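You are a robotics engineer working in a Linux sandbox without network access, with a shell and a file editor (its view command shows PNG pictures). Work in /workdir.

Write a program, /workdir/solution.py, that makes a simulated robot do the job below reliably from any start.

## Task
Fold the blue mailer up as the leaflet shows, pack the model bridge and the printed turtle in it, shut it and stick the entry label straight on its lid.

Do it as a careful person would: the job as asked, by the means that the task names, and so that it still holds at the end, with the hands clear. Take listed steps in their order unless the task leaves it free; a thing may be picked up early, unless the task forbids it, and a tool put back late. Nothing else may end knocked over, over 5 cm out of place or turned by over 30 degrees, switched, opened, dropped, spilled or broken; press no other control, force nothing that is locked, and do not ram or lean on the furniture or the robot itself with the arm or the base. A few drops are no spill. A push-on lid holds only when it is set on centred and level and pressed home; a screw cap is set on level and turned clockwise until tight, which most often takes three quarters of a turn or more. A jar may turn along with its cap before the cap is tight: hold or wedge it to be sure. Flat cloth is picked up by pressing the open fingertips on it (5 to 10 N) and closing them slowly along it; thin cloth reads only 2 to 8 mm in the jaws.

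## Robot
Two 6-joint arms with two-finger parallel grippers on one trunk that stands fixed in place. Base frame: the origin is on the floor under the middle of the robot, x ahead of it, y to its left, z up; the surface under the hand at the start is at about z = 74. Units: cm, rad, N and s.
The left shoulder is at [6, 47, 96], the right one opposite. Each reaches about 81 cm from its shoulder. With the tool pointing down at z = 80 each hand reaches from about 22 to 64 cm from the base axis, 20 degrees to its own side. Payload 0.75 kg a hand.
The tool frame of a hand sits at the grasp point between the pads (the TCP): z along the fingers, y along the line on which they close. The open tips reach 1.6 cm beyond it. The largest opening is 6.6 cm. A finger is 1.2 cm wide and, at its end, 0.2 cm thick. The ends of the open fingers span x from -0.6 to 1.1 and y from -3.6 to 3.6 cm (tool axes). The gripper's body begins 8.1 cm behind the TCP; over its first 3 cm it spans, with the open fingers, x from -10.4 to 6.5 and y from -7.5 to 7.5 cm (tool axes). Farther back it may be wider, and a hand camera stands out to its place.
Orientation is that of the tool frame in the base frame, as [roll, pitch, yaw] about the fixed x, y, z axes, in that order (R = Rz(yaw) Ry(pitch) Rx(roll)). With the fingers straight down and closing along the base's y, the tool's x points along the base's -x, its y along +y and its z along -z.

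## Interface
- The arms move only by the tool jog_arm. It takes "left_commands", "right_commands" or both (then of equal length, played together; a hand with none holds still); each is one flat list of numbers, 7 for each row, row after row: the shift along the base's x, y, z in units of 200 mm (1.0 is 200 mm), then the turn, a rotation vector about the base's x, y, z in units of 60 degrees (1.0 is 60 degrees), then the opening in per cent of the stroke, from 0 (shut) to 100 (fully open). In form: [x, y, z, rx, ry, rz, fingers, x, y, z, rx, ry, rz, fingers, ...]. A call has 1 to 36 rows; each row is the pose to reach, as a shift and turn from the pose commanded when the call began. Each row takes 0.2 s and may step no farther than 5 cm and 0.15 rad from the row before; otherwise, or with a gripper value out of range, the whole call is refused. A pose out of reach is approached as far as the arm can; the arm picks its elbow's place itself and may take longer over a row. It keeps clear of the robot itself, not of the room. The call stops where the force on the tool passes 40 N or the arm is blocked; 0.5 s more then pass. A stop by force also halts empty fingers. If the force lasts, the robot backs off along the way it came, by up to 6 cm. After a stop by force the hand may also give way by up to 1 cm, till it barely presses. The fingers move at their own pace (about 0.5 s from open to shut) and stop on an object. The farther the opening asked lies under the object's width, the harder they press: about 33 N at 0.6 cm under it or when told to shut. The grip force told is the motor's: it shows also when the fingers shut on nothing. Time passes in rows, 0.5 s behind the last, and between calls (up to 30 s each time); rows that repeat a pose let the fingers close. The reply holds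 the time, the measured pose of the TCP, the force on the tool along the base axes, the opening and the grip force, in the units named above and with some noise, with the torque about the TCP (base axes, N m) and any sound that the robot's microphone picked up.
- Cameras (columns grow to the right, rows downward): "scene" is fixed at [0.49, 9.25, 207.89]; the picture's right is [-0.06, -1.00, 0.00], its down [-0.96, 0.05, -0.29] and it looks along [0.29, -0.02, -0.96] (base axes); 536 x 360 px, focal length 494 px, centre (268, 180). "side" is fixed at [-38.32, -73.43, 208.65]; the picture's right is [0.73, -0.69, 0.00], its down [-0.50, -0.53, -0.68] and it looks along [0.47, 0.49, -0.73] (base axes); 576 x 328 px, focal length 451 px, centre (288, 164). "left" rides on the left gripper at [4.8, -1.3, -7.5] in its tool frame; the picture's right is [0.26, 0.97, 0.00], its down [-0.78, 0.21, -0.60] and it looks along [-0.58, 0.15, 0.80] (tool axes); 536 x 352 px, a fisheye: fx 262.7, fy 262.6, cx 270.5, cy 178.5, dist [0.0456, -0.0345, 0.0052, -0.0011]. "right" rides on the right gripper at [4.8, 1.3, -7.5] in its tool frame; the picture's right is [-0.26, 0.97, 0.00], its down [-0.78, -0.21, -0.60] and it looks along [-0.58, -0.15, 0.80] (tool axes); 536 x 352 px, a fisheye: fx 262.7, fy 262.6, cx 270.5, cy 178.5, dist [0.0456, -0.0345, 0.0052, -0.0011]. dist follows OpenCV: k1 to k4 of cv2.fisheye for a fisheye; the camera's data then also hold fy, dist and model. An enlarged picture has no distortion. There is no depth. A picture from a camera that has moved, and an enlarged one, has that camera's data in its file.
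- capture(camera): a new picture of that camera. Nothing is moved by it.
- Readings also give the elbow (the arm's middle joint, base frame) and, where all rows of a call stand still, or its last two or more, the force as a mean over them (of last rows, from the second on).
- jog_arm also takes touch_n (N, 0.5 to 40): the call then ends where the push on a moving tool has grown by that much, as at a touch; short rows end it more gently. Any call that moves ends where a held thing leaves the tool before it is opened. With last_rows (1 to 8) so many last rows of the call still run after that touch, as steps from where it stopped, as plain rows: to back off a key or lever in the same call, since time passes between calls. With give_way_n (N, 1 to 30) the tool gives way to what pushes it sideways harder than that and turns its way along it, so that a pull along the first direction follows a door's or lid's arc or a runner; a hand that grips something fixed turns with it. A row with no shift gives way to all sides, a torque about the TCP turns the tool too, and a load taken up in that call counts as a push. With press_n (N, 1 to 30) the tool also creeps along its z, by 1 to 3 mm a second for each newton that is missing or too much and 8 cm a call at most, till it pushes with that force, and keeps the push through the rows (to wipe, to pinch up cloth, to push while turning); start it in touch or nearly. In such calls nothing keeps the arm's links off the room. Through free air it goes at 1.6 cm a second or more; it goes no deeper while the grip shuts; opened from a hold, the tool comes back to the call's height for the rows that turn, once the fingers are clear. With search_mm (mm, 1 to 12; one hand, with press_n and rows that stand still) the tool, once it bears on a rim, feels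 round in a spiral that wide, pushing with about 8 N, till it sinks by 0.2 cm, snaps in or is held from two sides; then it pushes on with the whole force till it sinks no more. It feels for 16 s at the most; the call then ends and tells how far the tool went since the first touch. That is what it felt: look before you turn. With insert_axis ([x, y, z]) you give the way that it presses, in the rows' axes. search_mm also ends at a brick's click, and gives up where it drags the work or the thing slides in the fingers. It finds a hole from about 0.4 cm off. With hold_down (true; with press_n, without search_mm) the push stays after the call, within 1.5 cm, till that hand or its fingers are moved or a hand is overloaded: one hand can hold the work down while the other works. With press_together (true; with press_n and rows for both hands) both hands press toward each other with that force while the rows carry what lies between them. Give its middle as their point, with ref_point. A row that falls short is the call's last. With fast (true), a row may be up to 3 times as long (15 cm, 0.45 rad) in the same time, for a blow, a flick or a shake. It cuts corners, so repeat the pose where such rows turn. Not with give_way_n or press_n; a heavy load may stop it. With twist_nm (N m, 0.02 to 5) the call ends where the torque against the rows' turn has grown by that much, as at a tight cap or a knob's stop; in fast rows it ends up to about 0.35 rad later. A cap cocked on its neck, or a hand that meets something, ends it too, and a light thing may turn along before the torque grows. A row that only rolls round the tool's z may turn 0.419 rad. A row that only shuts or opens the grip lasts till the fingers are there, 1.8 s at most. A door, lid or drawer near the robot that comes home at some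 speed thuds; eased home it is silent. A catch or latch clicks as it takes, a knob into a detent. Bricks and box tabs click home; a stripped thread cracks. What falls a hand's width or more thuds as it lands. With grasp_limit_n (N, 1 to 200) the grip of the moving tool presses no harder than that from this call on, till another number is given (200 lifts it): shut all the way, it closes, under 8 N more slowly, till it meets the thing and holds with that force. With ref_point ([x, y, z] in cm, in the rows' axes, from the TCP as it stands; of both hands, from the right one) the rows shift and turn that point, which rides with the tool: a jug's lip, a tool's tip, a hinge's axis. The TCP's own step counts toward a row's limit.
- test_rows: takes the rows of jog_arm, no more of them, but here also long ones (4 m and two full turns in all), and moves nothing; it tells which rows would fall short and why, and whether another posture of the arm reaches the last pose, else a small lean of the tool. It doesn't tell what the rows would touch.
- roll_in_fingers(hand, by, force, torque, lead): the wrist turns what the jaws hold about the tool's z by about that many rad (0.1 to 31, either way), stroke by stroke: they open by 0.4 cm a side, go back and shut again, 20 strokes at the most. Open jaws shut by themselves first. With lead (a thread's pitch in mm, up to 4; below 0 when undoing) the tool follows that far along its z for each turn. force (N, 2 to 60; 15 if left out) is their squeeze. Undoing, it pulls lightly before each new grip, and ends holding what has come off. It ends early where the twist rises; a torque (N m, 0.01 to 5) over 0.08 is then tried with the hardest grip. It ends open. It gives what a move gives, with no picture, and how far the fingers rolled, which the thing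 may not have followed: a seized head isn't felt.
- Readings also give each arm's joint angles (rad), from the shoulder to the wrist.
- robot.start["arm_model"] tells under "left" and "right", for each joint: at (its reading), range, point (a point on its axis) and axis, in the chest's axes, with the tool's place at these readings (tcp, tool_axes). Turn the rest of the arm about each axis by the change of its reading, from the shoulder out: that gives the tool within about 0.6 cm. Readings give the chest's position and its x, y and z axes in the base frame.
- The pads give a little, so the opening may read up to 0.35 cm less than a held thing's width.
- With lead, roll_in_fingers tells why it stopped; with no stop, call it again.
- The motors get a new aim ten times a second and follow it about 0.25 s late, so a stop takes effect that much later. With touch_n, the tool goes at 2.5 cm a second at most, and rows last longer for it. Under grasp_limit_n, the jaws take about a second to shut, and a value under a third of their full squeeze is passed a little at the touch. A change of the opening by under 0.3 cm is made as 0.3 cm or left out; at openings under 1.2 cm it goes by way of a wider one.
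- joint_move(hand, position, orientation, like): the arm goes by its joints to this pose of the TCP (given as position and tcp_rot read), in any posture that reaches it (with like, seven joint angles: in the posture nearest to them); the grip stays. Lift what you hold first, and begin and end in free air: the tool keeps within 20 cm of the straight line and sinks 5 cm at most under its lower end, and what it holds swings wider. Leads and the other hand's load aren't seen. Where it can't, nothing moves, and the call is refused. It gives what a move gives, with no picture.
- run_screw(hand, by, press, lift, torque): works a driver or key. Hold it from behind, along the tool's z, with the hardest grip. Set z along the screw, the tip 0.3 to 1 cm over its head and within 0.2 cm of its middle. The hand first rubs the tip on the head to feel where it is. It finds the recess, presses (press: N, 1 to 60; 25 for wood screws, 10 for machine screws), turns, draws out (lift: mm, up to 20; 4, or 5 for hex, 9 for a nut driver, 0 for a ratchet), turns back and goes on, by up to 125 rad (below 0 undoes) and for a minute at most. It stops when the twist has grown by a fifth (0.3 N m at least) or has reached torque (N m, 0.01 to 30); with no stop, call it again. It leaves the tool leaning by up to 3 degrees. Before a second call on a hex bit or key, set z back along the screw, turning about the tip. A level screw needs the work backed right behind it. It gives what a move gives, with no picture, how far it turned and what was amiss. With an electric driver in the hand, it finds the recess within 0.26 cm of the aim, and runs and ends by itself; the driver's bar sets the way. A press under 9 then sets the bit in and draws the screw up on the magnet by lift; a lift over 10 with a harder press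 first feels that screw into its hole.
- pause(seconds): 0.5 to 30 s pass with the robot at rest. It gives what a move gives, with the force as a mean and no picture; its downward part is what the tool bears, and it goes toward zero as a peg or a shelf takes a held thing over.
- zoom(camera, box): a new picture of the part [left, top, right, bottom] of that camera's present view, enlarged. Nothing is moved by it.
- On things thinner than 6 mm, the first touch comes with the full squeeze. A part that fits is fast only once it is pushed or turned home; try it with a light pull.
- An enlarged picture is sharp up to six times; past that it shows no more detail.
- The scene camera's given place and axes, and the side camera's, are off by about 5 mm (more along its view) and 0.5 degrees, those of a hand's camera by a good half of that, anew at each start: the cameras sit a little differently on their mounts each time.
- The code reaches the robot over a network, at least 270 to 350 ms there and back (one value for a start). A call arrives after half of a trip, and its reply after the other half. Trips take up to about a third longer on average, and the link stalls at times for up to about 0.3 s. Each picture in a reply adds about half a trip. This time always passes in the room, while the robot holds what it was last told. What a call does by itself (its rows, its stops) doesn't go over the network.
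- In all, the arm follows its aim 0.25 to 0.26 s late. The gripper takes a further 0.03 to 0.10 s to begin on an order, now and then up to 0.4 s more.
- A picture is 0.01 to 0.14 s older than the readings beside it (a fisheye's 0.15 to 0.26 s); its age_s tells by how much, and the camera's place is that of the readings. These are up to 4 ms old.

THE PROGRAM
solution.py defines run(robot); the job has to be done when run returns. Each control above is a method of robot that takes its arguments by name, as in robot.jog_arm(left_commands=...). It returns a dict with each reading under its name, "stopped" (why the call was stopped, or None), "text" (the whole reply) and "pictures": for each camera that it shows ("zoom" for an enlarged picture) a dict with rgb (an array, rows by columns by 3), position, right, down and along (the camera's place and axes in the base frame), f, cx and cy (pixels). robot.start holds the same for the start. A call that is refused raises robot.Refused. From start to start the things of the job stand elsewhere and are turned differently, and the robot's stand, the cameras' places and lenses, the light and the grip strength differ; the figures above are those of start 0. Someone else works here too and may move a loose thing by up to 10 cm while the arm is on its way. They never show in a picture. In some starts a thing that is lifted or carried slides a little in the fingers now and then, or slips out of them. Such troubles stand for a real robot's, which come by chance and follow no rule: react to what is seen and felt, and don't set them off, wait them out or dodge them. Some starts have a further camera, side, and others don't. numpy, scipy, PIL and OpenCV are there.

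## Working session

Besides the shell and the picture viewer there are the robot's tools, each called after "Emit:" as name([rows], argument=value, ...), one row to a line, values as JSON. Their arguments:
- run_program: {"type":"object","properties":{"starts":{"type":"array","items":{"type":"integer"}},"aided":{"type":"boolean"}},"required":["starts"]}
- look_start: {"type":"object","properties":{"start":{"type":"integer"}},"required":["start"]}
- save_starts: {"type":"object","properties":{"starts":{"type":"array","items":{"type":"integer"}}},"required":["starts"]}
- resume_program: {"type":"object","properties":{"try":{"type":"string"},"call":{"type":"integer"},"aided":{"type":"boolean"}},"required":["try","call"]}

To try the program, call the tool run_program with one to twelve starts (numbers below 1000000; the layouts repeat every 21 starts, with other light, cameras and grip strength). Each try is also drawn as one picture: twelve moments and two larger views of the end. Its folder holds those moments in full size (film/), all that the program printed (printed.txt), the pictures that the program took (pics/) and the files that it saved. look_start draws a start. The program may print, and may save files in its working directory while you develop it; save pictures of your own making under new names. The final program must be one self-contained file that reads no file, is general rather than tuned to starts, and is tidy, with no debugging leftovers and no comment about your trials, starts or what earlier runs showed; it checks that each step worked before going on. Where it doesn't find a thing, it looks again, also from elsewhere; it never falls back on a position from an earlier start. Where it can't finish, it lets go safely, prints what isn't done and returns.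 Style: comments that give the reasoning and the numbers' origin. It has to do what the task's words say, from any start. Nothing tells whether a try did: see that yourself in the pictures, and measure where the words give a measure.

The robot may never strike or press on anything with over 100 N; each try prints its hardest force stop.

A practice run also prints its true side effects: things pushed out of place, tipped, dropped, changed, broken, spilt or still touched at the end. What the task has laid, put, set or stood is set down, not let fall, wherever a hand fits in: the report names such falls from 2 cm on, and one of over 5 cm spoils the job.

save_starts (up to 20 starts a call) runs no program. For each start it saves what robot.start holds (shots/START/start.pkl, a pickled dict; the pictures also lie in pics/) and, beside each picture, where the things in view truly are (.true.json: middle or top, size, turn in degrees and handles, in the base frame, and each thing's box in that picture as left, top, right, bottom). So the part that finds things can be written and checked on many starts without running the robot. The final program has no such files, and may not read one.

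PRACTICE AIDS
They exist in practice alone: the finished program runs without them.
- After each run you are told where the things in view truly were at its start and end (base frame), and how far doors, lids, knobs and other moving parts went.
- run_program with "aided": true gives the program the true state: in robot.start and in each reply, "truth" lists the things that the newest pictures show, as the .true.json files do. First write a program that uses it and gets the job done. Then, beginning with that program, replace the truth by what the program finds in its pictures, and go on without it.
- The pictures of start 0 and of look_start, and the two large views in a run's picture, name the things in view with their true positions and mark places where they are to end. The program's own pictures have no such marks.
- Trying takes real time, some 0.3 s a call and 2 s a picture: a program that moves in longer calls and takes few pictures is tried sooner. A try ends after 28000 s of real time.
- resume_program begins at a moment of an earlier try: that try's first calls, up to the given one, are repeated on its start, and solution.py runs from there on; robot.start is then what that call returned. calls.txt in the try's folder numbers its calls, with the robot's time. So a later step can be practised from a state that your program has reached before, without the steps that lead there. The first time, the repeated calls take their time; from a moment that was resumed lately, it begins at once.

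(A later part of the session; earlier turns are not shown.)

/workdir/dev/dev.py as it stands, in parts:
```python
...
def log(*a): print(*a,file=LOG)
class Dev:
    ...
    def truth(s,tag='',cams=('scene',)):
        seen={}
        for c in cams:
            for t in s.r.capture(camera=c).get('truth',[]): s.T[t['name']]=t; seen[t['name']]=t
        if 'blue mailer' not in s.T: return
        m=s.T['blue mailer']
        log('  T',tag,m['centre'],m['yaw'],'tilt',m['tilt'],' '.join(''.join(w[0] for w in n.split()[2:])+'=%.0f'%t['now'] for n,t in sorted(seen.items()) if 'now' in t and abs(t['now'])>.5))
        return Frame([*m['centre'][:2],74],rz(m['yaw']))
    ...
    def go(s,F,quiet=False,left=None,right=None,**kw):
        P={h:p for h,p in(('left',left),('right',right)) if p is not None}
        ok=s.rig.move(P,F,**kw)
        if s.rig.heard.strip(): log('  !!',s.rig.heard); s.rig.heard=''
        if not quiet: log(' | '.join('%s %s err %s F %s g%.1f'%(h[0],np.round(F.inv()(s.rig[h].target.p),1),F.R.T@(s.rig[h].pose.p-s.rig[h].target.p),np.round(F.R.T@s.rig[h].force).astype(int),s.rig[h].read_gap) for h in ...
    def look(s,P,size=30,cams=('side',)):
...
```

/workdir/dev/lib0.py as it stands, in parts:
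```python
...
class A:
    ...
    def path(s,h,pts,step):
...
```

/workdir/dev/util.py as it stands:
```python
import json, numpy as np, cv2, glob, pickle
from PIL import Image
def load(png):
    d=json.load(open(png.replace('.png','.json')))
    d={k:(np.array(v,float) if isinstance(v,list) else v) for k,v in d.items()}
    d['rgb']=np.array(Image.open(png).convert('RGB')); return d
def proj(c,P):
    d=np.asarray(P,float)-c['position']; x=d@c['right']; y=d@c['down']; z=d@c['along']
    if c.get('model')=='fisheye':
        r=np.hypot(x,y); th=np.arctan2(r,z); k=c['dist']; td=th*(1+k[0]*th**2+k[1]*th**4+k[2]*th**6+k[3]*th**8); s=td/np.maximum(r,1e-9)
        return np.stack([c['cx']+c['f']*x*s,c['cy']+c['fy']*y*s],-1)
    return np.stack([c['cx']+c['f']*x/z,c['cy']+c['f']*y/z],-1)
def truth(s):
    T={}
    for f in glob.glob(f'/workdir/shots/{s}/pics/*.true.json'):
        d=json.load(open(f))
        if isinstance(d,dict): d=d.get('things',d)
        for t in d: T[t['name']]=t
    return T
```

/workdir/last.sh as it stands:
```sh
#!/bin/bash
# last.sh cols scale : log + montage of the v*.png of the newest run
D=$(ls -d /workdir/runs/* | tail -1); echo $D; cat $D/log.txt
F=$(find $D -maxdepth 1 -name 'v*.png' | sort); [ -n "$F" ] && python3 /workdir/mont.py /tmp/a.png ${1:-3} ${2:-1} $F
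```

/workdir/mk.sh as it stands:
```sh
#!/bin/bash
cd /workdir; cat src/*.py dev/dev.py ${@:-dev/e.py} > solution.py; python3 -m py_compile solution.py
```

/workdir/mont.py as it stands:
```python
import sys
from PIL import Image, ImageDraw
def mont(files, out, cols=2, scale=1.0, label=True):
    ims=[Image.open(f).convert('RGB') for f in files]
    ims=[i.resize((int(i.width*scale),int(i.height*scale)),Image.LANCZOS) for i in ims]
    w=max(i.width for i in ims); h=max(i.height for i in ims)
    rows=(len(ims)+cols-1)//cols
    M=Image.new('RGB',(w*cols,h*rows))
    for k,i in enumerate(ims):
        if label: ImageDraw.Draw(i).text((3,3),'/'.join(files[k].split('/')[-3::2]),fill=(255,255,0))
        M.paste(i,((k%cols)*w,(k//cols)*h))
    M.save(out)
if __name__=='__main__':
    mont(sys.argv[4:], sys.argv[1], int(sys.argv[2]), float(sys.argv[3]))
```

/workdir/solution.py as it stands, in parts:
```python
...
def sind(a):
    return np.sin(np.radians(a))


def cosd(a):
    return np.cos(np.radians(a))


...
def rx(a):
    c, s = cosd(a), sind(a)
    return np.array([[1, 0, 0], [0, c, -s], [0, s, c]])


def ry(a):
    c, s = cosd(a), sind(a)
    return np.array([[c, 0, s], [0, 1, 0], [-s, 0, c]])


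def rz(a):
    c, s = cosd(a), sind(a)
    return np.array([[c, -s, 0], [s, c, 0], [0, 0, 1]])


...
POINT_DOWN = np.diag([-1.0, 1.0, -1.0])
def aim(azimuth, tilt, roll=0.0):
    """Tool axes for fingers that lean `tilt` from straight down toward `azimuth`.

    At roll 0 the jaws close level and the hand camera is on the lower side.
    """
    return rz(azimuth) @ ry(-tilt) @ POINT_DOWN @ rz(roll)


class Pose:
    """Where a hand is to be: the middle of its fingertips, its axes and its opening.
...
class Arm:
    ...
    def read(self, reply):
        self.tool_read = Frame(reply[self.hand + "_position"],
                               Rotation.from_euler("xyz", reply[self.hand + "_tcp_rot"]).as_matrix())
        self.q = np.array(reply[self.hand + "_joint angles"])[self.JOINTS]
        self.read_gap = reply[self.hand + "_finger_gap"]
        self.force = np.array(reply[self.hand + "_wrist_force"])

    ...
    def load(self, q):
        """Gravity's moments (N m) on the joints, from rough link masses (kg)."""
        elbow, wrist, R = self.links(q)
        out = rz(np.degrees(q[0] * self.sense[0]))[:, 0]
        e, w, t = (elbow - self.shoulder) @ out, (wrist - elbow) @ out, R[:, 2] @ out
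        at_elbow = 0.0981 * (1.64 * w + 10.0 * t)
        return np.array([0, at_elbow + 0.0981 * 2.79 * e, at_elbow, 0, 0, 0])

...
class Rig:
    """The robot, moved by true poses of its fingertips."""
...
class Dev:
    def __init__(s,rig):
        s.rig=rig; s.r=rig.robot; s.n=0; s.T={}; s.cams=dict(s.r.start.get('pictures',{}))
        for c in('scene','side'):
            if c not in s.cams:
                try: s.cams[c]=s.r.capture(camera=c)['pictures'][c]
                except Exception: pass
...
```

View /tmp/a.png

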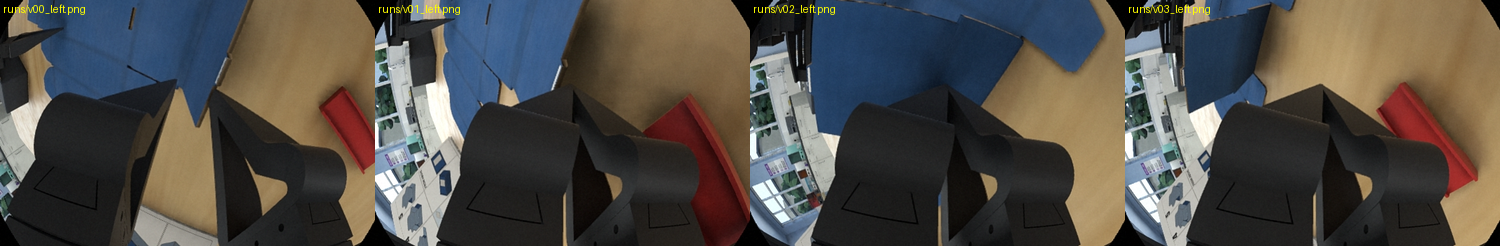

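```bash
cd /workdir
python3 - <<'EOF'
s=open('/workdir/dev/dev.py').read()
s+='''
class Counter:
    def __init__(s,robot,n=0): s._r=robot; s.n=n
    def __getattr__(s,k):
        f=getattr(s._r,k)
        if k in('start','Refused') or not callable(f): return f
        def g(**kw):
            s.n+=1; return f(**kw)
        return g
class _P(pickle.Pickler):
    def persistent_id(s,o):
        if isinstance(o,Counter): return 'robot'
        if isinstance(o,type) and globals().get(o.__name__) is o and o.__module__==Counter.__module__: return o.__name__
def mark(name,robot,obj):
    with open('state_%s.pkl'%name,'wb') as f: f.write(b'%d\\n'%robot.n); _P(f).dump(obj)
    log('== mark',name,robot.n)
def restore(robot):
    import io
    f=io.BytesIO(zlib.decompress(base64.b64decode(RESUME))); robot.n=int(f.readline())
    u=pickle.Unpickler(f); u.persistent_load=lambda k: robot if k=='robot' else globals()[k]
    return u.load()

'''
open('/workdir/dev/dev.py','w').write(s)
open('/workdir/mk.sh','w').write('''#!/usr/bin/env python3
import sys,glob,zlib,base64,os
os.chdir('/workdir')
exp=sys.argv[1] if len(sys.argv)>1 else 'dev/e.py'
s=''.join(open(f).read() for f in sorted(glob.glob('src/*.py')))
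if exp!='final':
    res=name=None
    if len(sys.argv)>2:
        run,name=sys.argv[2].split(':'); d=sorted(glob.glob('runs/%s*'%run))[-1]; b=open('%s/state_%s.pkl'%(d,name),'rb').read()
        res=base64.b64encode(zlib.compress(b)).decode(); print('resume',d,'call',int(b.split(b'\\n')[0]))
    s+=open('dev/dev.py').read()+'RESUME=%r\\nFROM=%r\\n'%(res,name)+open(exp).read()
compile(s,'solution.py','exec'); open('solution.py','w').write(s)
''')
EOF
cat > dev/e.py <<'EOF'
def lean(inward,back,side):
    """closing axis along `inward` (azimuth), fingers leaning `back` toward inward and `side` to the left of it"""
    return rz(inward)@ry(-back)@rx(side)@POINT_DOWN
def run(robot):
    robot=Counter(robot); rig=Rig(robot); d=Dev(rig); F=d.truth()
    rig['left'].offsets=np.radians([0.13,-0.41,0.42,0.52,-0.65,-3.08]); rig['right'].offsets=np.radians([1.08,-0.47,0.73,-1.9,-1.93,-0.78])
    RR=aim(170,20,0); RL=lean(90,15,-25)@rz(-90)
    L=lambda v,z,R=RL,g=2.0: Pose((-4,v,z),R,g,-np.sign(R[1,1]))
    d.go(F,left=L(-11,15),right=Pose((17,0,15),RR,6.6),swing=True,step=3,free=True,rest=1)
    for z in(4,1.5): d.go(F,left=L(-10.75,z),right=Pose((17,0,z),RR,6.6),step=2,free=True,rest=1,quiet=True)
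    d.go(F,left=L(-10.75,0.35),right=Pose((17,0,-.3),RR,6.6),step=.4)
    d.go(F,left=L(-10.0,0.4),step=.2)
    arc=lambda a,r=5.35,**k: L(-4.65-r*cosd(a),.4+r*sind(a),**k)
    for a in (15,30,45):
        d.go(F,left=[arc(a-7),arc(a)],step=.3); d.truth()
    d.go(F,left=[arc(45,7),arc(10,7,g=0)]); d.truth('released')
    d.go(F,left=[arc(5,4.8,g=0)]); d.truth()
    for a in (30,60,90,110,130,140,150,160,170,178):
        d.go(F,left=[arc(a-9,4.5,g=0),arc(a,4.5,g=0)],step=.6); d.truth()
        if a in(130,178):
            d.look(F((-2,-2,1)),30,('left',))
            d.go(F,left=[arc(b,4.5,g=0) for b in range(a,30,-20)]); d.truth('released')
            if a==130: d.go(F,left=[arc(b,4.5,g=0) for b in range(50,130,20)])
    d.look(F((-2,-2,1)),30,('left','side'))
    mark('front',robot,rig)
EOF
./mk.sh
```

```text
(no output)
```

Emit:
run_program(starts=[19], aided=true)

```text
start 19: the program crashed; ended at 5 s after 2 calls; force stops 0; side effects: none; picture: runs/010_start19/film.png
truly, at the start (base frame, cm): blue mailer middle [36.9, 4.8, 74.1], turned -91.0 degrees; model bridge middle [38.9, 35.0, 74.9], turned 71.0 degrees; blue mailer inside top [37.3, 4.8, 74.3], turned -91.0 degrees; printed turtle middle [52.4, 36.6, 74.8], turned 14.0 degrees; entry label middle [50.8, -24.1, 81.5], turned -113.0 degrees; blue mailer right outer wall middle [36.7, -6.9, 74.1], turned to -0.0 degrees (shut 90.0, open 0.0); blue mailer right wall top middle [36.6, -10.1, 74.1], turned to -0.0 degrees (shut 90.0, open 0.0); blue mailer right front ear middle [29.3, -5.5, 74.1], turned to -0.0 degrees (shut 90.0, open 0.0); blue mailer right inner wall middle [36.5, -13.2, 74.1], turned to -0.0 degrees (shut 90.0, open 0.0); blue mailer right back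 ear middle [44.0, -5.8, 74.1], turned to 0.0 degrees (shut 90.0, open 0.0); blue mailer front wall middle [29.4, 5.0, 74.1], turned to 0.0 degrees (shut 90.0, open 0.0); blue mailer back wall middle [44.4, 4.7, 74.1], turned to -0.0 degrees (shut 90.0, open 0.0); blue mailer left inner wall middle [37.2, 22.8, 74.1], turned to -0.0 degrees (shut 90.0, open 0.0); blue mailer right lid wing middle [51.5, -5.2, 74.1], turned to 0.0 degrees (shut 90.0, open 0.0); blue mailer left wall top middle [37.2, 19.7, 74.1], turned to -0.0 degrees (shut 90.0, open 0.0); blue mailer left outer wall middle [37.1, 16.5, 74.1], turned to -0.0 degrees (shut 90.0, open 0.0)
truly, at the end (base frame, cm): blue mailer middle [36.9, 4.8, 74.1], turned -91.0 degrees; model bridge middle [38.9, 35.0, 74.9], turned 71.0 degrees; blue mailer inside top [37.3, 4.8, 74.3], turned -91.0 degrees; printed turtle middle [52.4, 36.6, 74.8], turned 14.0 degrees; entry label middle [50.8, -24.1, 81.5], turned -113.0 degrees; blue mailer right inner wall middle [36.5, -13.2, 74.1], turned to -0.0 degrees (shut 90.0, open 0.0); blue mailer right wall top middle [36.6, -10.1, 74.1], turned to -0.0 degrees (shut 90.0, open 0.0); blue mailer front wall middle [29.4, 5.0, 74.1], turned to 0.0 degrees (shut 90.0, open 0.0); blue mailer right outer wall middle [36.7, -6.9, 74.1], turned to -0.0 degrees (shut 90.0, open 0.0); blue mailer left front ear middle [29.7, 15.5, 74.1], turned to -0.0 degrees (shut 90.0, open 0.0); blue mailer right front ear middle [29.3, -5.5, 74.1], turned to -0.0 degrees (shut 90.0, open 0.0); blue mailer right back ear middle [44.0, -5.8, 74.1], turned to 0.0 degrees (shut 90.0, open 0.0); blue mailer left outer wall middle [37.1, 16.5, 74.1], turned to -0.0 degrees (shut 90.0,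 open 0.0); blue mailer left wall top middle [37.2, 19.7, 74.1], turned to -0.0 degrees (shut 90.0, open 0.0); blue mailer left inner wall middle [37.2, 22.8, 74.1], turned to -0.0 degrees (shut 90.0, open 0.0); blue mailer right lid wing middle [51.5, -5.2, 74.1], turned to 0.0 degrees (shut 90.0, open 0.0)
truly, parts that move: blue mailer right outer wall turns from 90 (shut) to 0 (open) degrees: -0 at the start, -0 to -0 on the way, -0 at the end; blue mailer right wall top turns from 90 (shut) to 0 (open) degrees: -0 at the start, -0 to -0 on the way, -0 at the end; blue mailer right front ear turns from 90 (shut) to 0 (open) degrees: -0 at the start, -0 to -0 on the way, -0 at the end; blue mailer right inner wall turns from 90 (shut) to 0 (open) degrees: -0 at the start, -0 to -0 on the way, -0 at the end; blue mailer right back ear turns from 90 (shut) to 0 (open) degrees: 0 at the start, 0 to 0 on the way, 0 at the end; blue mailer front wall turns from 90 (shut) to 0 (open) degrees: 0 at the start, 0 to 0 on the way, 0 at the end; blue mailer back wall turns from 90 (shut) to 0 (open) degrees: -0 at the start, -0 to -0 on the way, -0 at the end; blue mailer left inner wall turns from 90 (shut) to 0 (open) degrees: -0 at the start, -0 to -0 on the way, -0 at the end
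Traceback (most recent call last):
  File "solution.py", line 400, in run
    for z in(4,1.5): d.go(F,left=L(-10.75,z),right=Pose((17,0,z),RR,6.6),step=2,free=True,rest=1,quiet=True)
                     ~~~~^^^^^^^^^^^^^^^^^^^^^^^^^^^^^^^^^^^^^^^^^^^^^^^^^^^^^^^^^^^^^^^^^^^^^^^^^^^^^^^^^^^
  File "solution.py", line 355, in go
    ok=s.rig.move(P,F,**kw)
  File "solution.py", line 302, in move
    plans[hand] = self[hand].plan([p.placed(frame) if frame else p for p in poses], step, swing)
                  ~~~~~~~~~~~~~~~^^^^^^^^^^^^^^^^^^^^^^^^^^^^^^^^^^^^^^^^^^^^^^^^^^^^^^^^^^^^^^^
  File "solution.py", line 263, in plan
    for q in self.between(q0, pose, step, swing):
             ~~~~~~~~~~~~^^^^^^^^^^^^^^^^^^^^^^^
  File "solution.py", line 241, in between
    q1 = self.angles_for(pose)
  File "solution.py", line 201, in angles_for
    raise OutOfReach(f"the {self.hand} arm's joints do not allow {np.round(pose.p)}: {np.round(q, 2)}")
<run_path>.OutOfReach: the left arm's joints do not allow [27.  9. 78.]: [1.05 0.37 2.18 0.15 0.1  2.45]
```

```bash
cd /workdir; ./last.sh 4 0.7
```

```text
/workdir/runs/010_start19
  T  [36.9, 4.8, 74.1] -91.0 tilt 0 
l [ -4.  -10.   15.3] err [-0.06 -0.13 -0.12] F [2 0 3] g2.0 | r [17. -0. 15.] err [-0.03 -0.08  0.25] F [-6  6 -1] g6.6
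```

View /tmp/a.png

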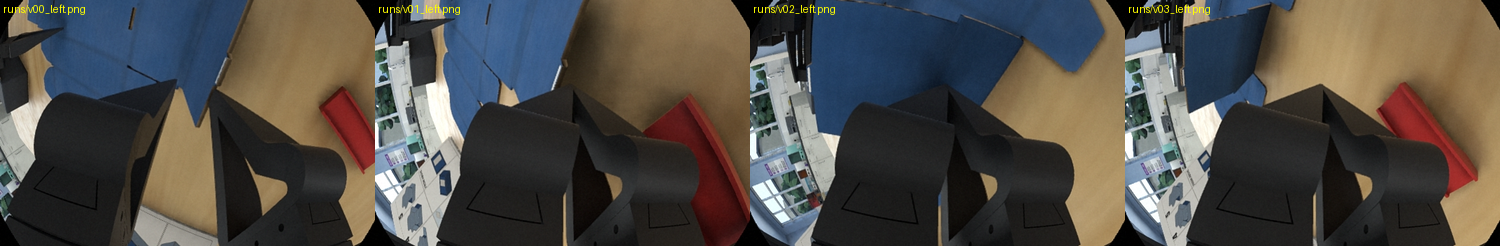

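```bash
cd /workdir; cat > dev/dry.py <<'EOF'
import sys,pickle,runpy,os,numpy as np
sys.path.insert(0,'/workdir/dev')
import util
from scipy.spatial.transform import Rotation as Rot
os.makedirs('/tmp/dry',exist_ok=True); os.chdir('/tmp/dry')
st=int(sys.argv[1]); G={'__name__':'sol'}; exec(compile(open('/workdir/solution.py').read(),'/workdir/solution.py','exec'),G)
S=pickle.load(open(f'/workdir/shots/{st}/start.pkl','rb')); T=list(util.truth(st).values())
if len(sys.argv)>2:
    m=[t for t in T if t['name']=='blue mailer'][0]; m['centre'][:2]=map(float,sys.argv[2:4]); m['yaw']=float(sys.argv[4])
class R:
    start=S
    class Refused(Exception): pass
    def __getattr__(s,k): return lambda **kw: {**S,'truth':T,'pictures':{**S['pictures'],'zoom':S['pictures']['scene']}}
def take(self,reply):
    for a in self.arms.values(): a.q=a.goal.copy(); a.read_gap=a.gap
G['Rig'].take=take
try: G['run'](R()); print('dry ok')
except Exception as e:
    import traceback; print(''.join(traceback.format_tb(e.__traceback__)[1:3])[:700],repr(e)); sys.exit(1)
EOF
sed -i 's/^F=/rm -f \/tmp\/a.png; F=/' last.sh
sed -i 's/lean(90,15,-25)/lean(90,12,-12)/' dev/e.py; ./mk.sh; python3 dev/dry.py 19
```

```text
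dry ok
```

Emit:
run_program(starts=[19], aided=true)

```text
start 19: the program ran to its end; ended at 58 s after 45 calls; force stops 0; side effects: cp box right inner is still touched; picture: runs/011_start19/film.png
truly, at the start (base frame, cm): blue mailer middle [36.9, 4.8, 74.1], turned -91.0 degrees; model bridge middle [38.9, 35.0, 74.9], turned 71.0 degrees; blue mailer inside top [37.3, 4.8, 74.3], turned -91.0 degrees; printed turtle middle [52.4, 36.6, 74.8], turned 14.0 degrees; entry label middle [50.8, -24.1, 81.5], turned -113.0 degrees; blue mailer right outer wall middle [36.7, -6.9, 74.1], turned to -0.0 degrees (shut 90.0, open 0.0); blue mailer right wall top middle [36.6, -10.1, 74.1], turned to -0.0 degrees (shut 90.0, open 0.0); blue mailer right front ear middle [29.3, -5.5, 74.1], turned to -0.0 degrees (shut 90.0, open 0.0); blue mailer right inner wall middle [36.5, -13.2, 74.1], turned to -0.0 degrees (shut 90.0, open 0.0); blue mailer right back ear middle [44.0, -5.8, 74.1], turned to 0.0 degrees (shut 90.0, open 0.0); blue mailer front wall middle [29.4, 5.0, 74.1], turned to 0.0 degrees (shut 90.0, open 0.0); blue mailer back wall middle [44.4, 4.7, 74.1], turned to -0.0 degrees (shut 90.0, open 0.0); blue mailer left inner wall middle [37.2, 22.8, 74.1], turned to -0.0 degrees (shut 90.0, open 0.0); blue mailer right lid wing middle [51.5, -5.2, 74.1], turned to 0.0 degrees (shut 90.0, open 0.0); blue mailer left wall top middle [37.2, 19.7, 74.1], turned to -0.0 degrees (shut 90.0, open 0.0); blue mailer left outer wall middle [37.1, 16.5, 74.1], turned to -0.0 degrees (shut 90.0, open 0.0)
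truly, at the end (base frame, cm): blue mailer middle [37.6, 5.5, 74.2], turned -91.0 degrees; model bridge middle [38.9, 35.0, 74.9], turned 71.0 degrees; blue mailer inside top [38.0, 5.5, 74.3], turned -91.0 degrees; printed turtle middle [52.4, 36.6, 74.8], turned 14.0 degrees; entry label middle [50.8, -24.1, 81.5], turned -113.0 degrees; blue mailer right inner wall middle [37.1, -12.5, 74.1], turned to 0.4 degrees (shut 90.0, open 0.0); blue mailer right wall top middle [37.2, -9.4, 74.1], turned to -0.3 degrees (shut 90.0, open 0.0); blue mailer front wall middle [30.1, 5.7, 74.2], turned to 0.0 degrees (shut 90.0, open 0.0); blue mailer right outer wall middle [37.3, -6.2, 74.2], turned to -0.0 degrees (shut 90.0, open 0.0); blue mailer left front ear middle [30.5, 16.2, 74.2], turned to 0.0 degrees (shut 90.0, open 0.0); blue mailer right front ear middle [30.0, -4.8, 74.2], turned to -0.0 degrees (shut 90.0, open 0.0); blue mailer right back ear middle [44.6, -5.2, 74.2], turned to 0.0 degrees (shut 90.0, open 0.0); blue mailer left outer wall middle [37.9, 17.2, 74.2], turned to 0.0 degrees (shut 90.0, open 0.0); blue mailer left wall top middle [37.9, 20.4, 74.2], turned to -0.0 degrees (shut 90.0, open 0.0); blue mailer right lid wing middle [52.1, -4.6, 74.2], turned to 0.0 degrees (shut 90.0, open 0.0); blue mailer left inner wall middle [38.0, 23.5, 74.2], turned to -0.0 degrees (shut 90.0, open 0.0)
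truly, parts that move: blue mailer right outer wall turns from 90 (shut) to 0 (open) degrees: -0 at the start, -0 to -0 on the way, -0 at the end; blue mailer right wall top turns from 90 (shut) to 0 (open) degrees: -0 at the start, -0.3 to -0 on the way, -0.3 at the end; blue mailer right front ear turns from 90 (shut) to 0 (open) degrees: -0 at the start, -0 to -0 on the way, -0 at the end; blue mailer right inner wall turns from 90 (shut) to 0 (open) degrees: -0 at the start, -0 to 0.4 on the way, 0.4 at the end; blue mailer right back ear turns from 90 (shut) to 0 (open) degrees: 0 at the start, 0 to 0 on the way, 0 at the end; blue mailer front wall turns from 90 (shut) to 0 (open) degrees: 0 at the start, 0 to 0 on the way, 0 at the end; blue mailer back wall turns from 90 (shut) to 0 (open) degrees: -0 at the start, -0 to -0 on the way, -0 at the end; blue mailer left inner wall turns from 90 (shut) to 0 (open) degrees: -0 at the start, -0 to -0 on the way, -0 at the end
```

```bash
cd /workdir; ./last.sh 4 0.7
```

```text
/workdir/runs/011_start19
  T  [36.9, 4.8, 74.1] -91.0 tilt 0 
l [ -4.  -10.   15.2] err [-0.07 -0.14 -0.19] F [2 1 3] g2.0 | r [17. -0. 15.] err [ 0.02 -0.1   0.24] F [-6  6 -1] g6.6
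l [-4.  -9.8  0.6] err [0.04 0.06 0.03] F [1 0 2] g2.0 | r [17.  -0.  -0.3] err [-0.41  0.33  1.01] F [ 8 -6 20] g6.6
l [-4.  -9.   0.6] err [-0.05  0.01 -0.02] F [-5 -3  2] g2.0
l [-4.  -8.8  2. ] err [ 0.1  -0.02  0.01] F [ 0  0 -6] g2.0
  T  [37.3, 5.5, 74.2] -91.0 tilt 0 
l [-4.  -8.3  3.3] err [0.09 0.01 0.09] F [-1 -1 -5] g2.0
  T  [37.3, 5.5, 74.2] -91.0 tilt 0 
l [-4.  -7.5  4.4] err [ 0.02 -0.05  0.08] F [ 0 -1 -5] g2.0
  T  [37.4, 5.5, 74.2] -91.0 tilt 0 
  !! left hand out of reach, approached as far as the arm can: row 6 (row 6: the arm would meet the robot's body; short by 0.8 cm and 0.0 rad)
l [ -4.1 -10.5   3.1] err [0. 0. 0.] F [1 0 3] g0.0
  T released [37.4, 5.5, 74.2] -91.0 tilt 0 
l [-4.  -9.4  0.8] err [-0.29 -0.47 -0.61] F [-4 -4  3] g0.0
  T  [37.4, 5.5, 74.2] -91.0 tilt 0 
l [-4.  -8.5  2.7] err [-0.23 -0.36 -0.67] F [-1 -1 -4] g0.0
  T  [37.5, 5.5, 74.2] -91.0 tilt 0 
l [-4.  -6.9  4.3] err [-0.34 -0.22 -0.66] F [ 0  0 -5] g0.0
  T  [37.5, 5.5, 74.2] -91.0 tilt 0 
l [-4.  -4.6  4.9] err [-0.24 -0.28 -0.75] F [-6 -4  1] g0.0
  T  [37.5, 5.5, 74.2] -91.0 tilt 0 
l [-4.  -3.1  4.6] err [-0.33 -0.29 -0.72] F [-5 -4  1] g0.0
  T  [37.5, 5.5, 74.2] -91.0 tilt 0 
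l [-4.  -1.8  3.8] err [-0.24 -0.2  -0.76] F [-4 -4  2] g0.0
  T  [37.5, 5.5, 74.2] -91.0 tilt 0 
l [-4.  -7.5  3.8] err [-0.28 -0.16 -0.62] F [1 0 3] g0.0
  T released [37.5, 5.5, 74.2] -91.0 tilt 0 
l [-4.  -3.1  4.6] err [-0.39 -0.2  -0.7 ] F [-4 -3  2] g0.0
l [-4.  -1.2  3.3] err [-0.17 -0.23 -0.57] F [-4 -3  3] g0.0
  T  [37.5, 5.5, 74.2] -91.0 tilt 0 
l [-4.  -0.8  2.7] err [-0.32 -0.4  -0.64] F [-4 -4  3] g0.0
  T  [37.5, 5.5, 74.2] -91.0 tilt 0 
l [-4.  -0.4  1.9] err [-0.25 -0.3  -0.63] F [-4 -3  2] g0.0
  T  [37.6, 5.5, 74.2] -91.0 tilt 0 
l [-4.  -0.2  1.2] err [-0.23 -0.38 -0.71] F [-4 -4  3] g0.0
  T  [37.6, 5.5, 74.2] -91.0 tilt 0 
l [-4.  -0.2  0.6] err [-0.16 -0.26 -0.11] F [-9 -7 14] g0.0
  T  [37.6, 5.5, 74.2] -91.0 tilt 0 
l [-4.  -8.2  3.2] err [-0.34 -0.31 -0.72] F [0 1 3] g0.0
  T released [37.6, 5.5, 74.2] -91.0 tilt 0 
== mark front 45
```

View /tmp/a.png

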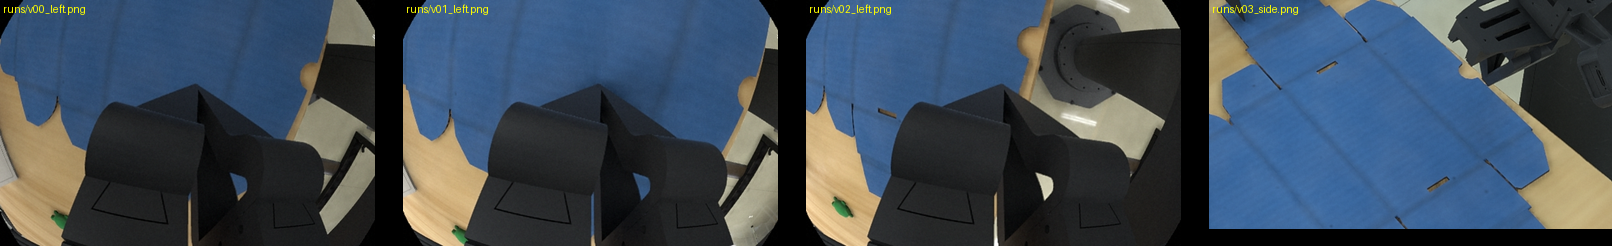

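```bash
cd /workdir && ls -la . src dev runs | head -120
```

```text
# NOTES (dev only)
Leaflet: 1 flat; 2 front+back wall up; 3 four ears in; 4 outer side walls up; 5 inner walls rolled over, tabs in floor slots;
6 lid's 2 side flaps + front tuck flap folded; 7 lid shut, all three flaps INSIDE; 8 label on lid (drawn right of centre, 7 cm side front-back).
mont.py out cols scale files... -> montage.  shots/0..19 saved starts.
Mailer yaw (truth) -90 = lid away from robot. starts with odd yaw: 1(15) 3(-142) 4(81) 5(102) 11(46) 14(-172) 17(-65)
.:
total 72
drwxr-xr-x  9 agent agent  4096 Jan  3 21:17 .
drwxr-xr-x 22 root  root   4096 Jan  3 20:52 ..
drwxr-xr-x  2 agent agent  4096 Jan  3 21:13 __pycache__
drwxr-xr-x  2 agent agent  4096 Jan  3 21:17 dev
-rwxr-xr-x  1 agent agent   279 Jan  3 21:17 last.sh
-rwxr-xr-x  1 agent agent   634 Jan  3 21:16 mk.sh
-rw-r--r--  1 agent agent   665 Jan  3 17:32 mont.py
drwxr-xr-x  2 agent agent  4096 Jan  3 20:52 pics
drwxr-xr-x 14 agent agent  4096 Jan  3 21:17 runs
drwxr-xr-x 22 agent agent  4096 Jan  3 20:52 shots
-rw-r--r--  1 agent agent 17672 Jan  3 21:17 solution.py
drwxr-xr-x  2 agent agent  4096 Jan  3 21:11 src
drwxr-xr-x  3 agent agent  4096 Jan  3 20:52 start0

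dev:
total 48
drwxr-xr-x 2 agent agent 4096 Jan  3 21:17 .
drwxr-xr-x 9 agent agent 4096 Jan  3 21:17 ..
-rw-r--r-- 1 agent agent 3439 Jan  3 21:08 calfit.py
-rw-r--r-- 1 agent agent 1563 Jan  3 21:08 calfit2.py
-rw-r--r-- 1 agent agent 3012 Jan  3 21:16 dev.py
-rw-r--r-- 1 agent agent 1011 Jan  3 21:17 dry.py
-rw-r--r-- 1 agent agent 1534 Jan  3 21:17 e.py
-rw-r--r-- 1 agent agent 1106 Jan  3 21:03 kin.py
-rw-r--r-- 1 agent agent 5273 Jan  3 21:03 lib0.py
-rw-r--r-- 1 agent agent 2204 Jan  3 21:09 play.py
-rw-r--r-- 1 agent agent  897 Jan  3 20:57 util.py

runs:
total 56
drwxr-xr-x 14 agent agent 4096 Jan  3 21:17 .
drwxr-xr-x  9 agent agent 4096 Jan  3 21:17 ..
drwxr-xr-x  2 agent agent 4096 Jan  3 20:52 002_start0
drwxr-xr-x  4 agent agent 4096 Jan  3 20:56 003_start0
drwxr-xr-x  4 agent agent 4096 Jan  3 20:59 004_start19
drwxr-xr-x  4 agent agent 4096 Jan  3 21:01 005_start19
drwxr-xr-x  4 agent agent 4096 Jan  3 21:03 006_start19
drwxr-xr-x  4 agent agent 4096 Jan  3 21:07 007_start10
drwxr-xr-x  4 agent agent 4096 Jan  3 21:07 007_start12
drwxr-xr-x  4 agent agent 4096 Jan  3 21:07 007_start19
drwxr-xr-x  4 agent agent 4096 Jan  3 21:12 008_start19
drwxr-xr-x  4 agent agent 4096 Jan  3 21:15 009_start19
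drwxr-xr-x  4 agent agent 4096 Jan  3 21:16 010_start19
drwxr-xr-x  4 agent agent 4096 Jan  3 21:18 011_start19

src:
total 24
drwxr-xr-x 2 agent agent  4096 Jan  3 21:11 .
drwxr-xr-x 9 agent agent  4096 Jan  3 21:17 ..
-rw-r--r-- 1 agent agent  1800 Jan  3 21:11 00_head.py
-rw-r--r-- 1 agent agent 11304 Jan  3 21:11 10_motion.py
```

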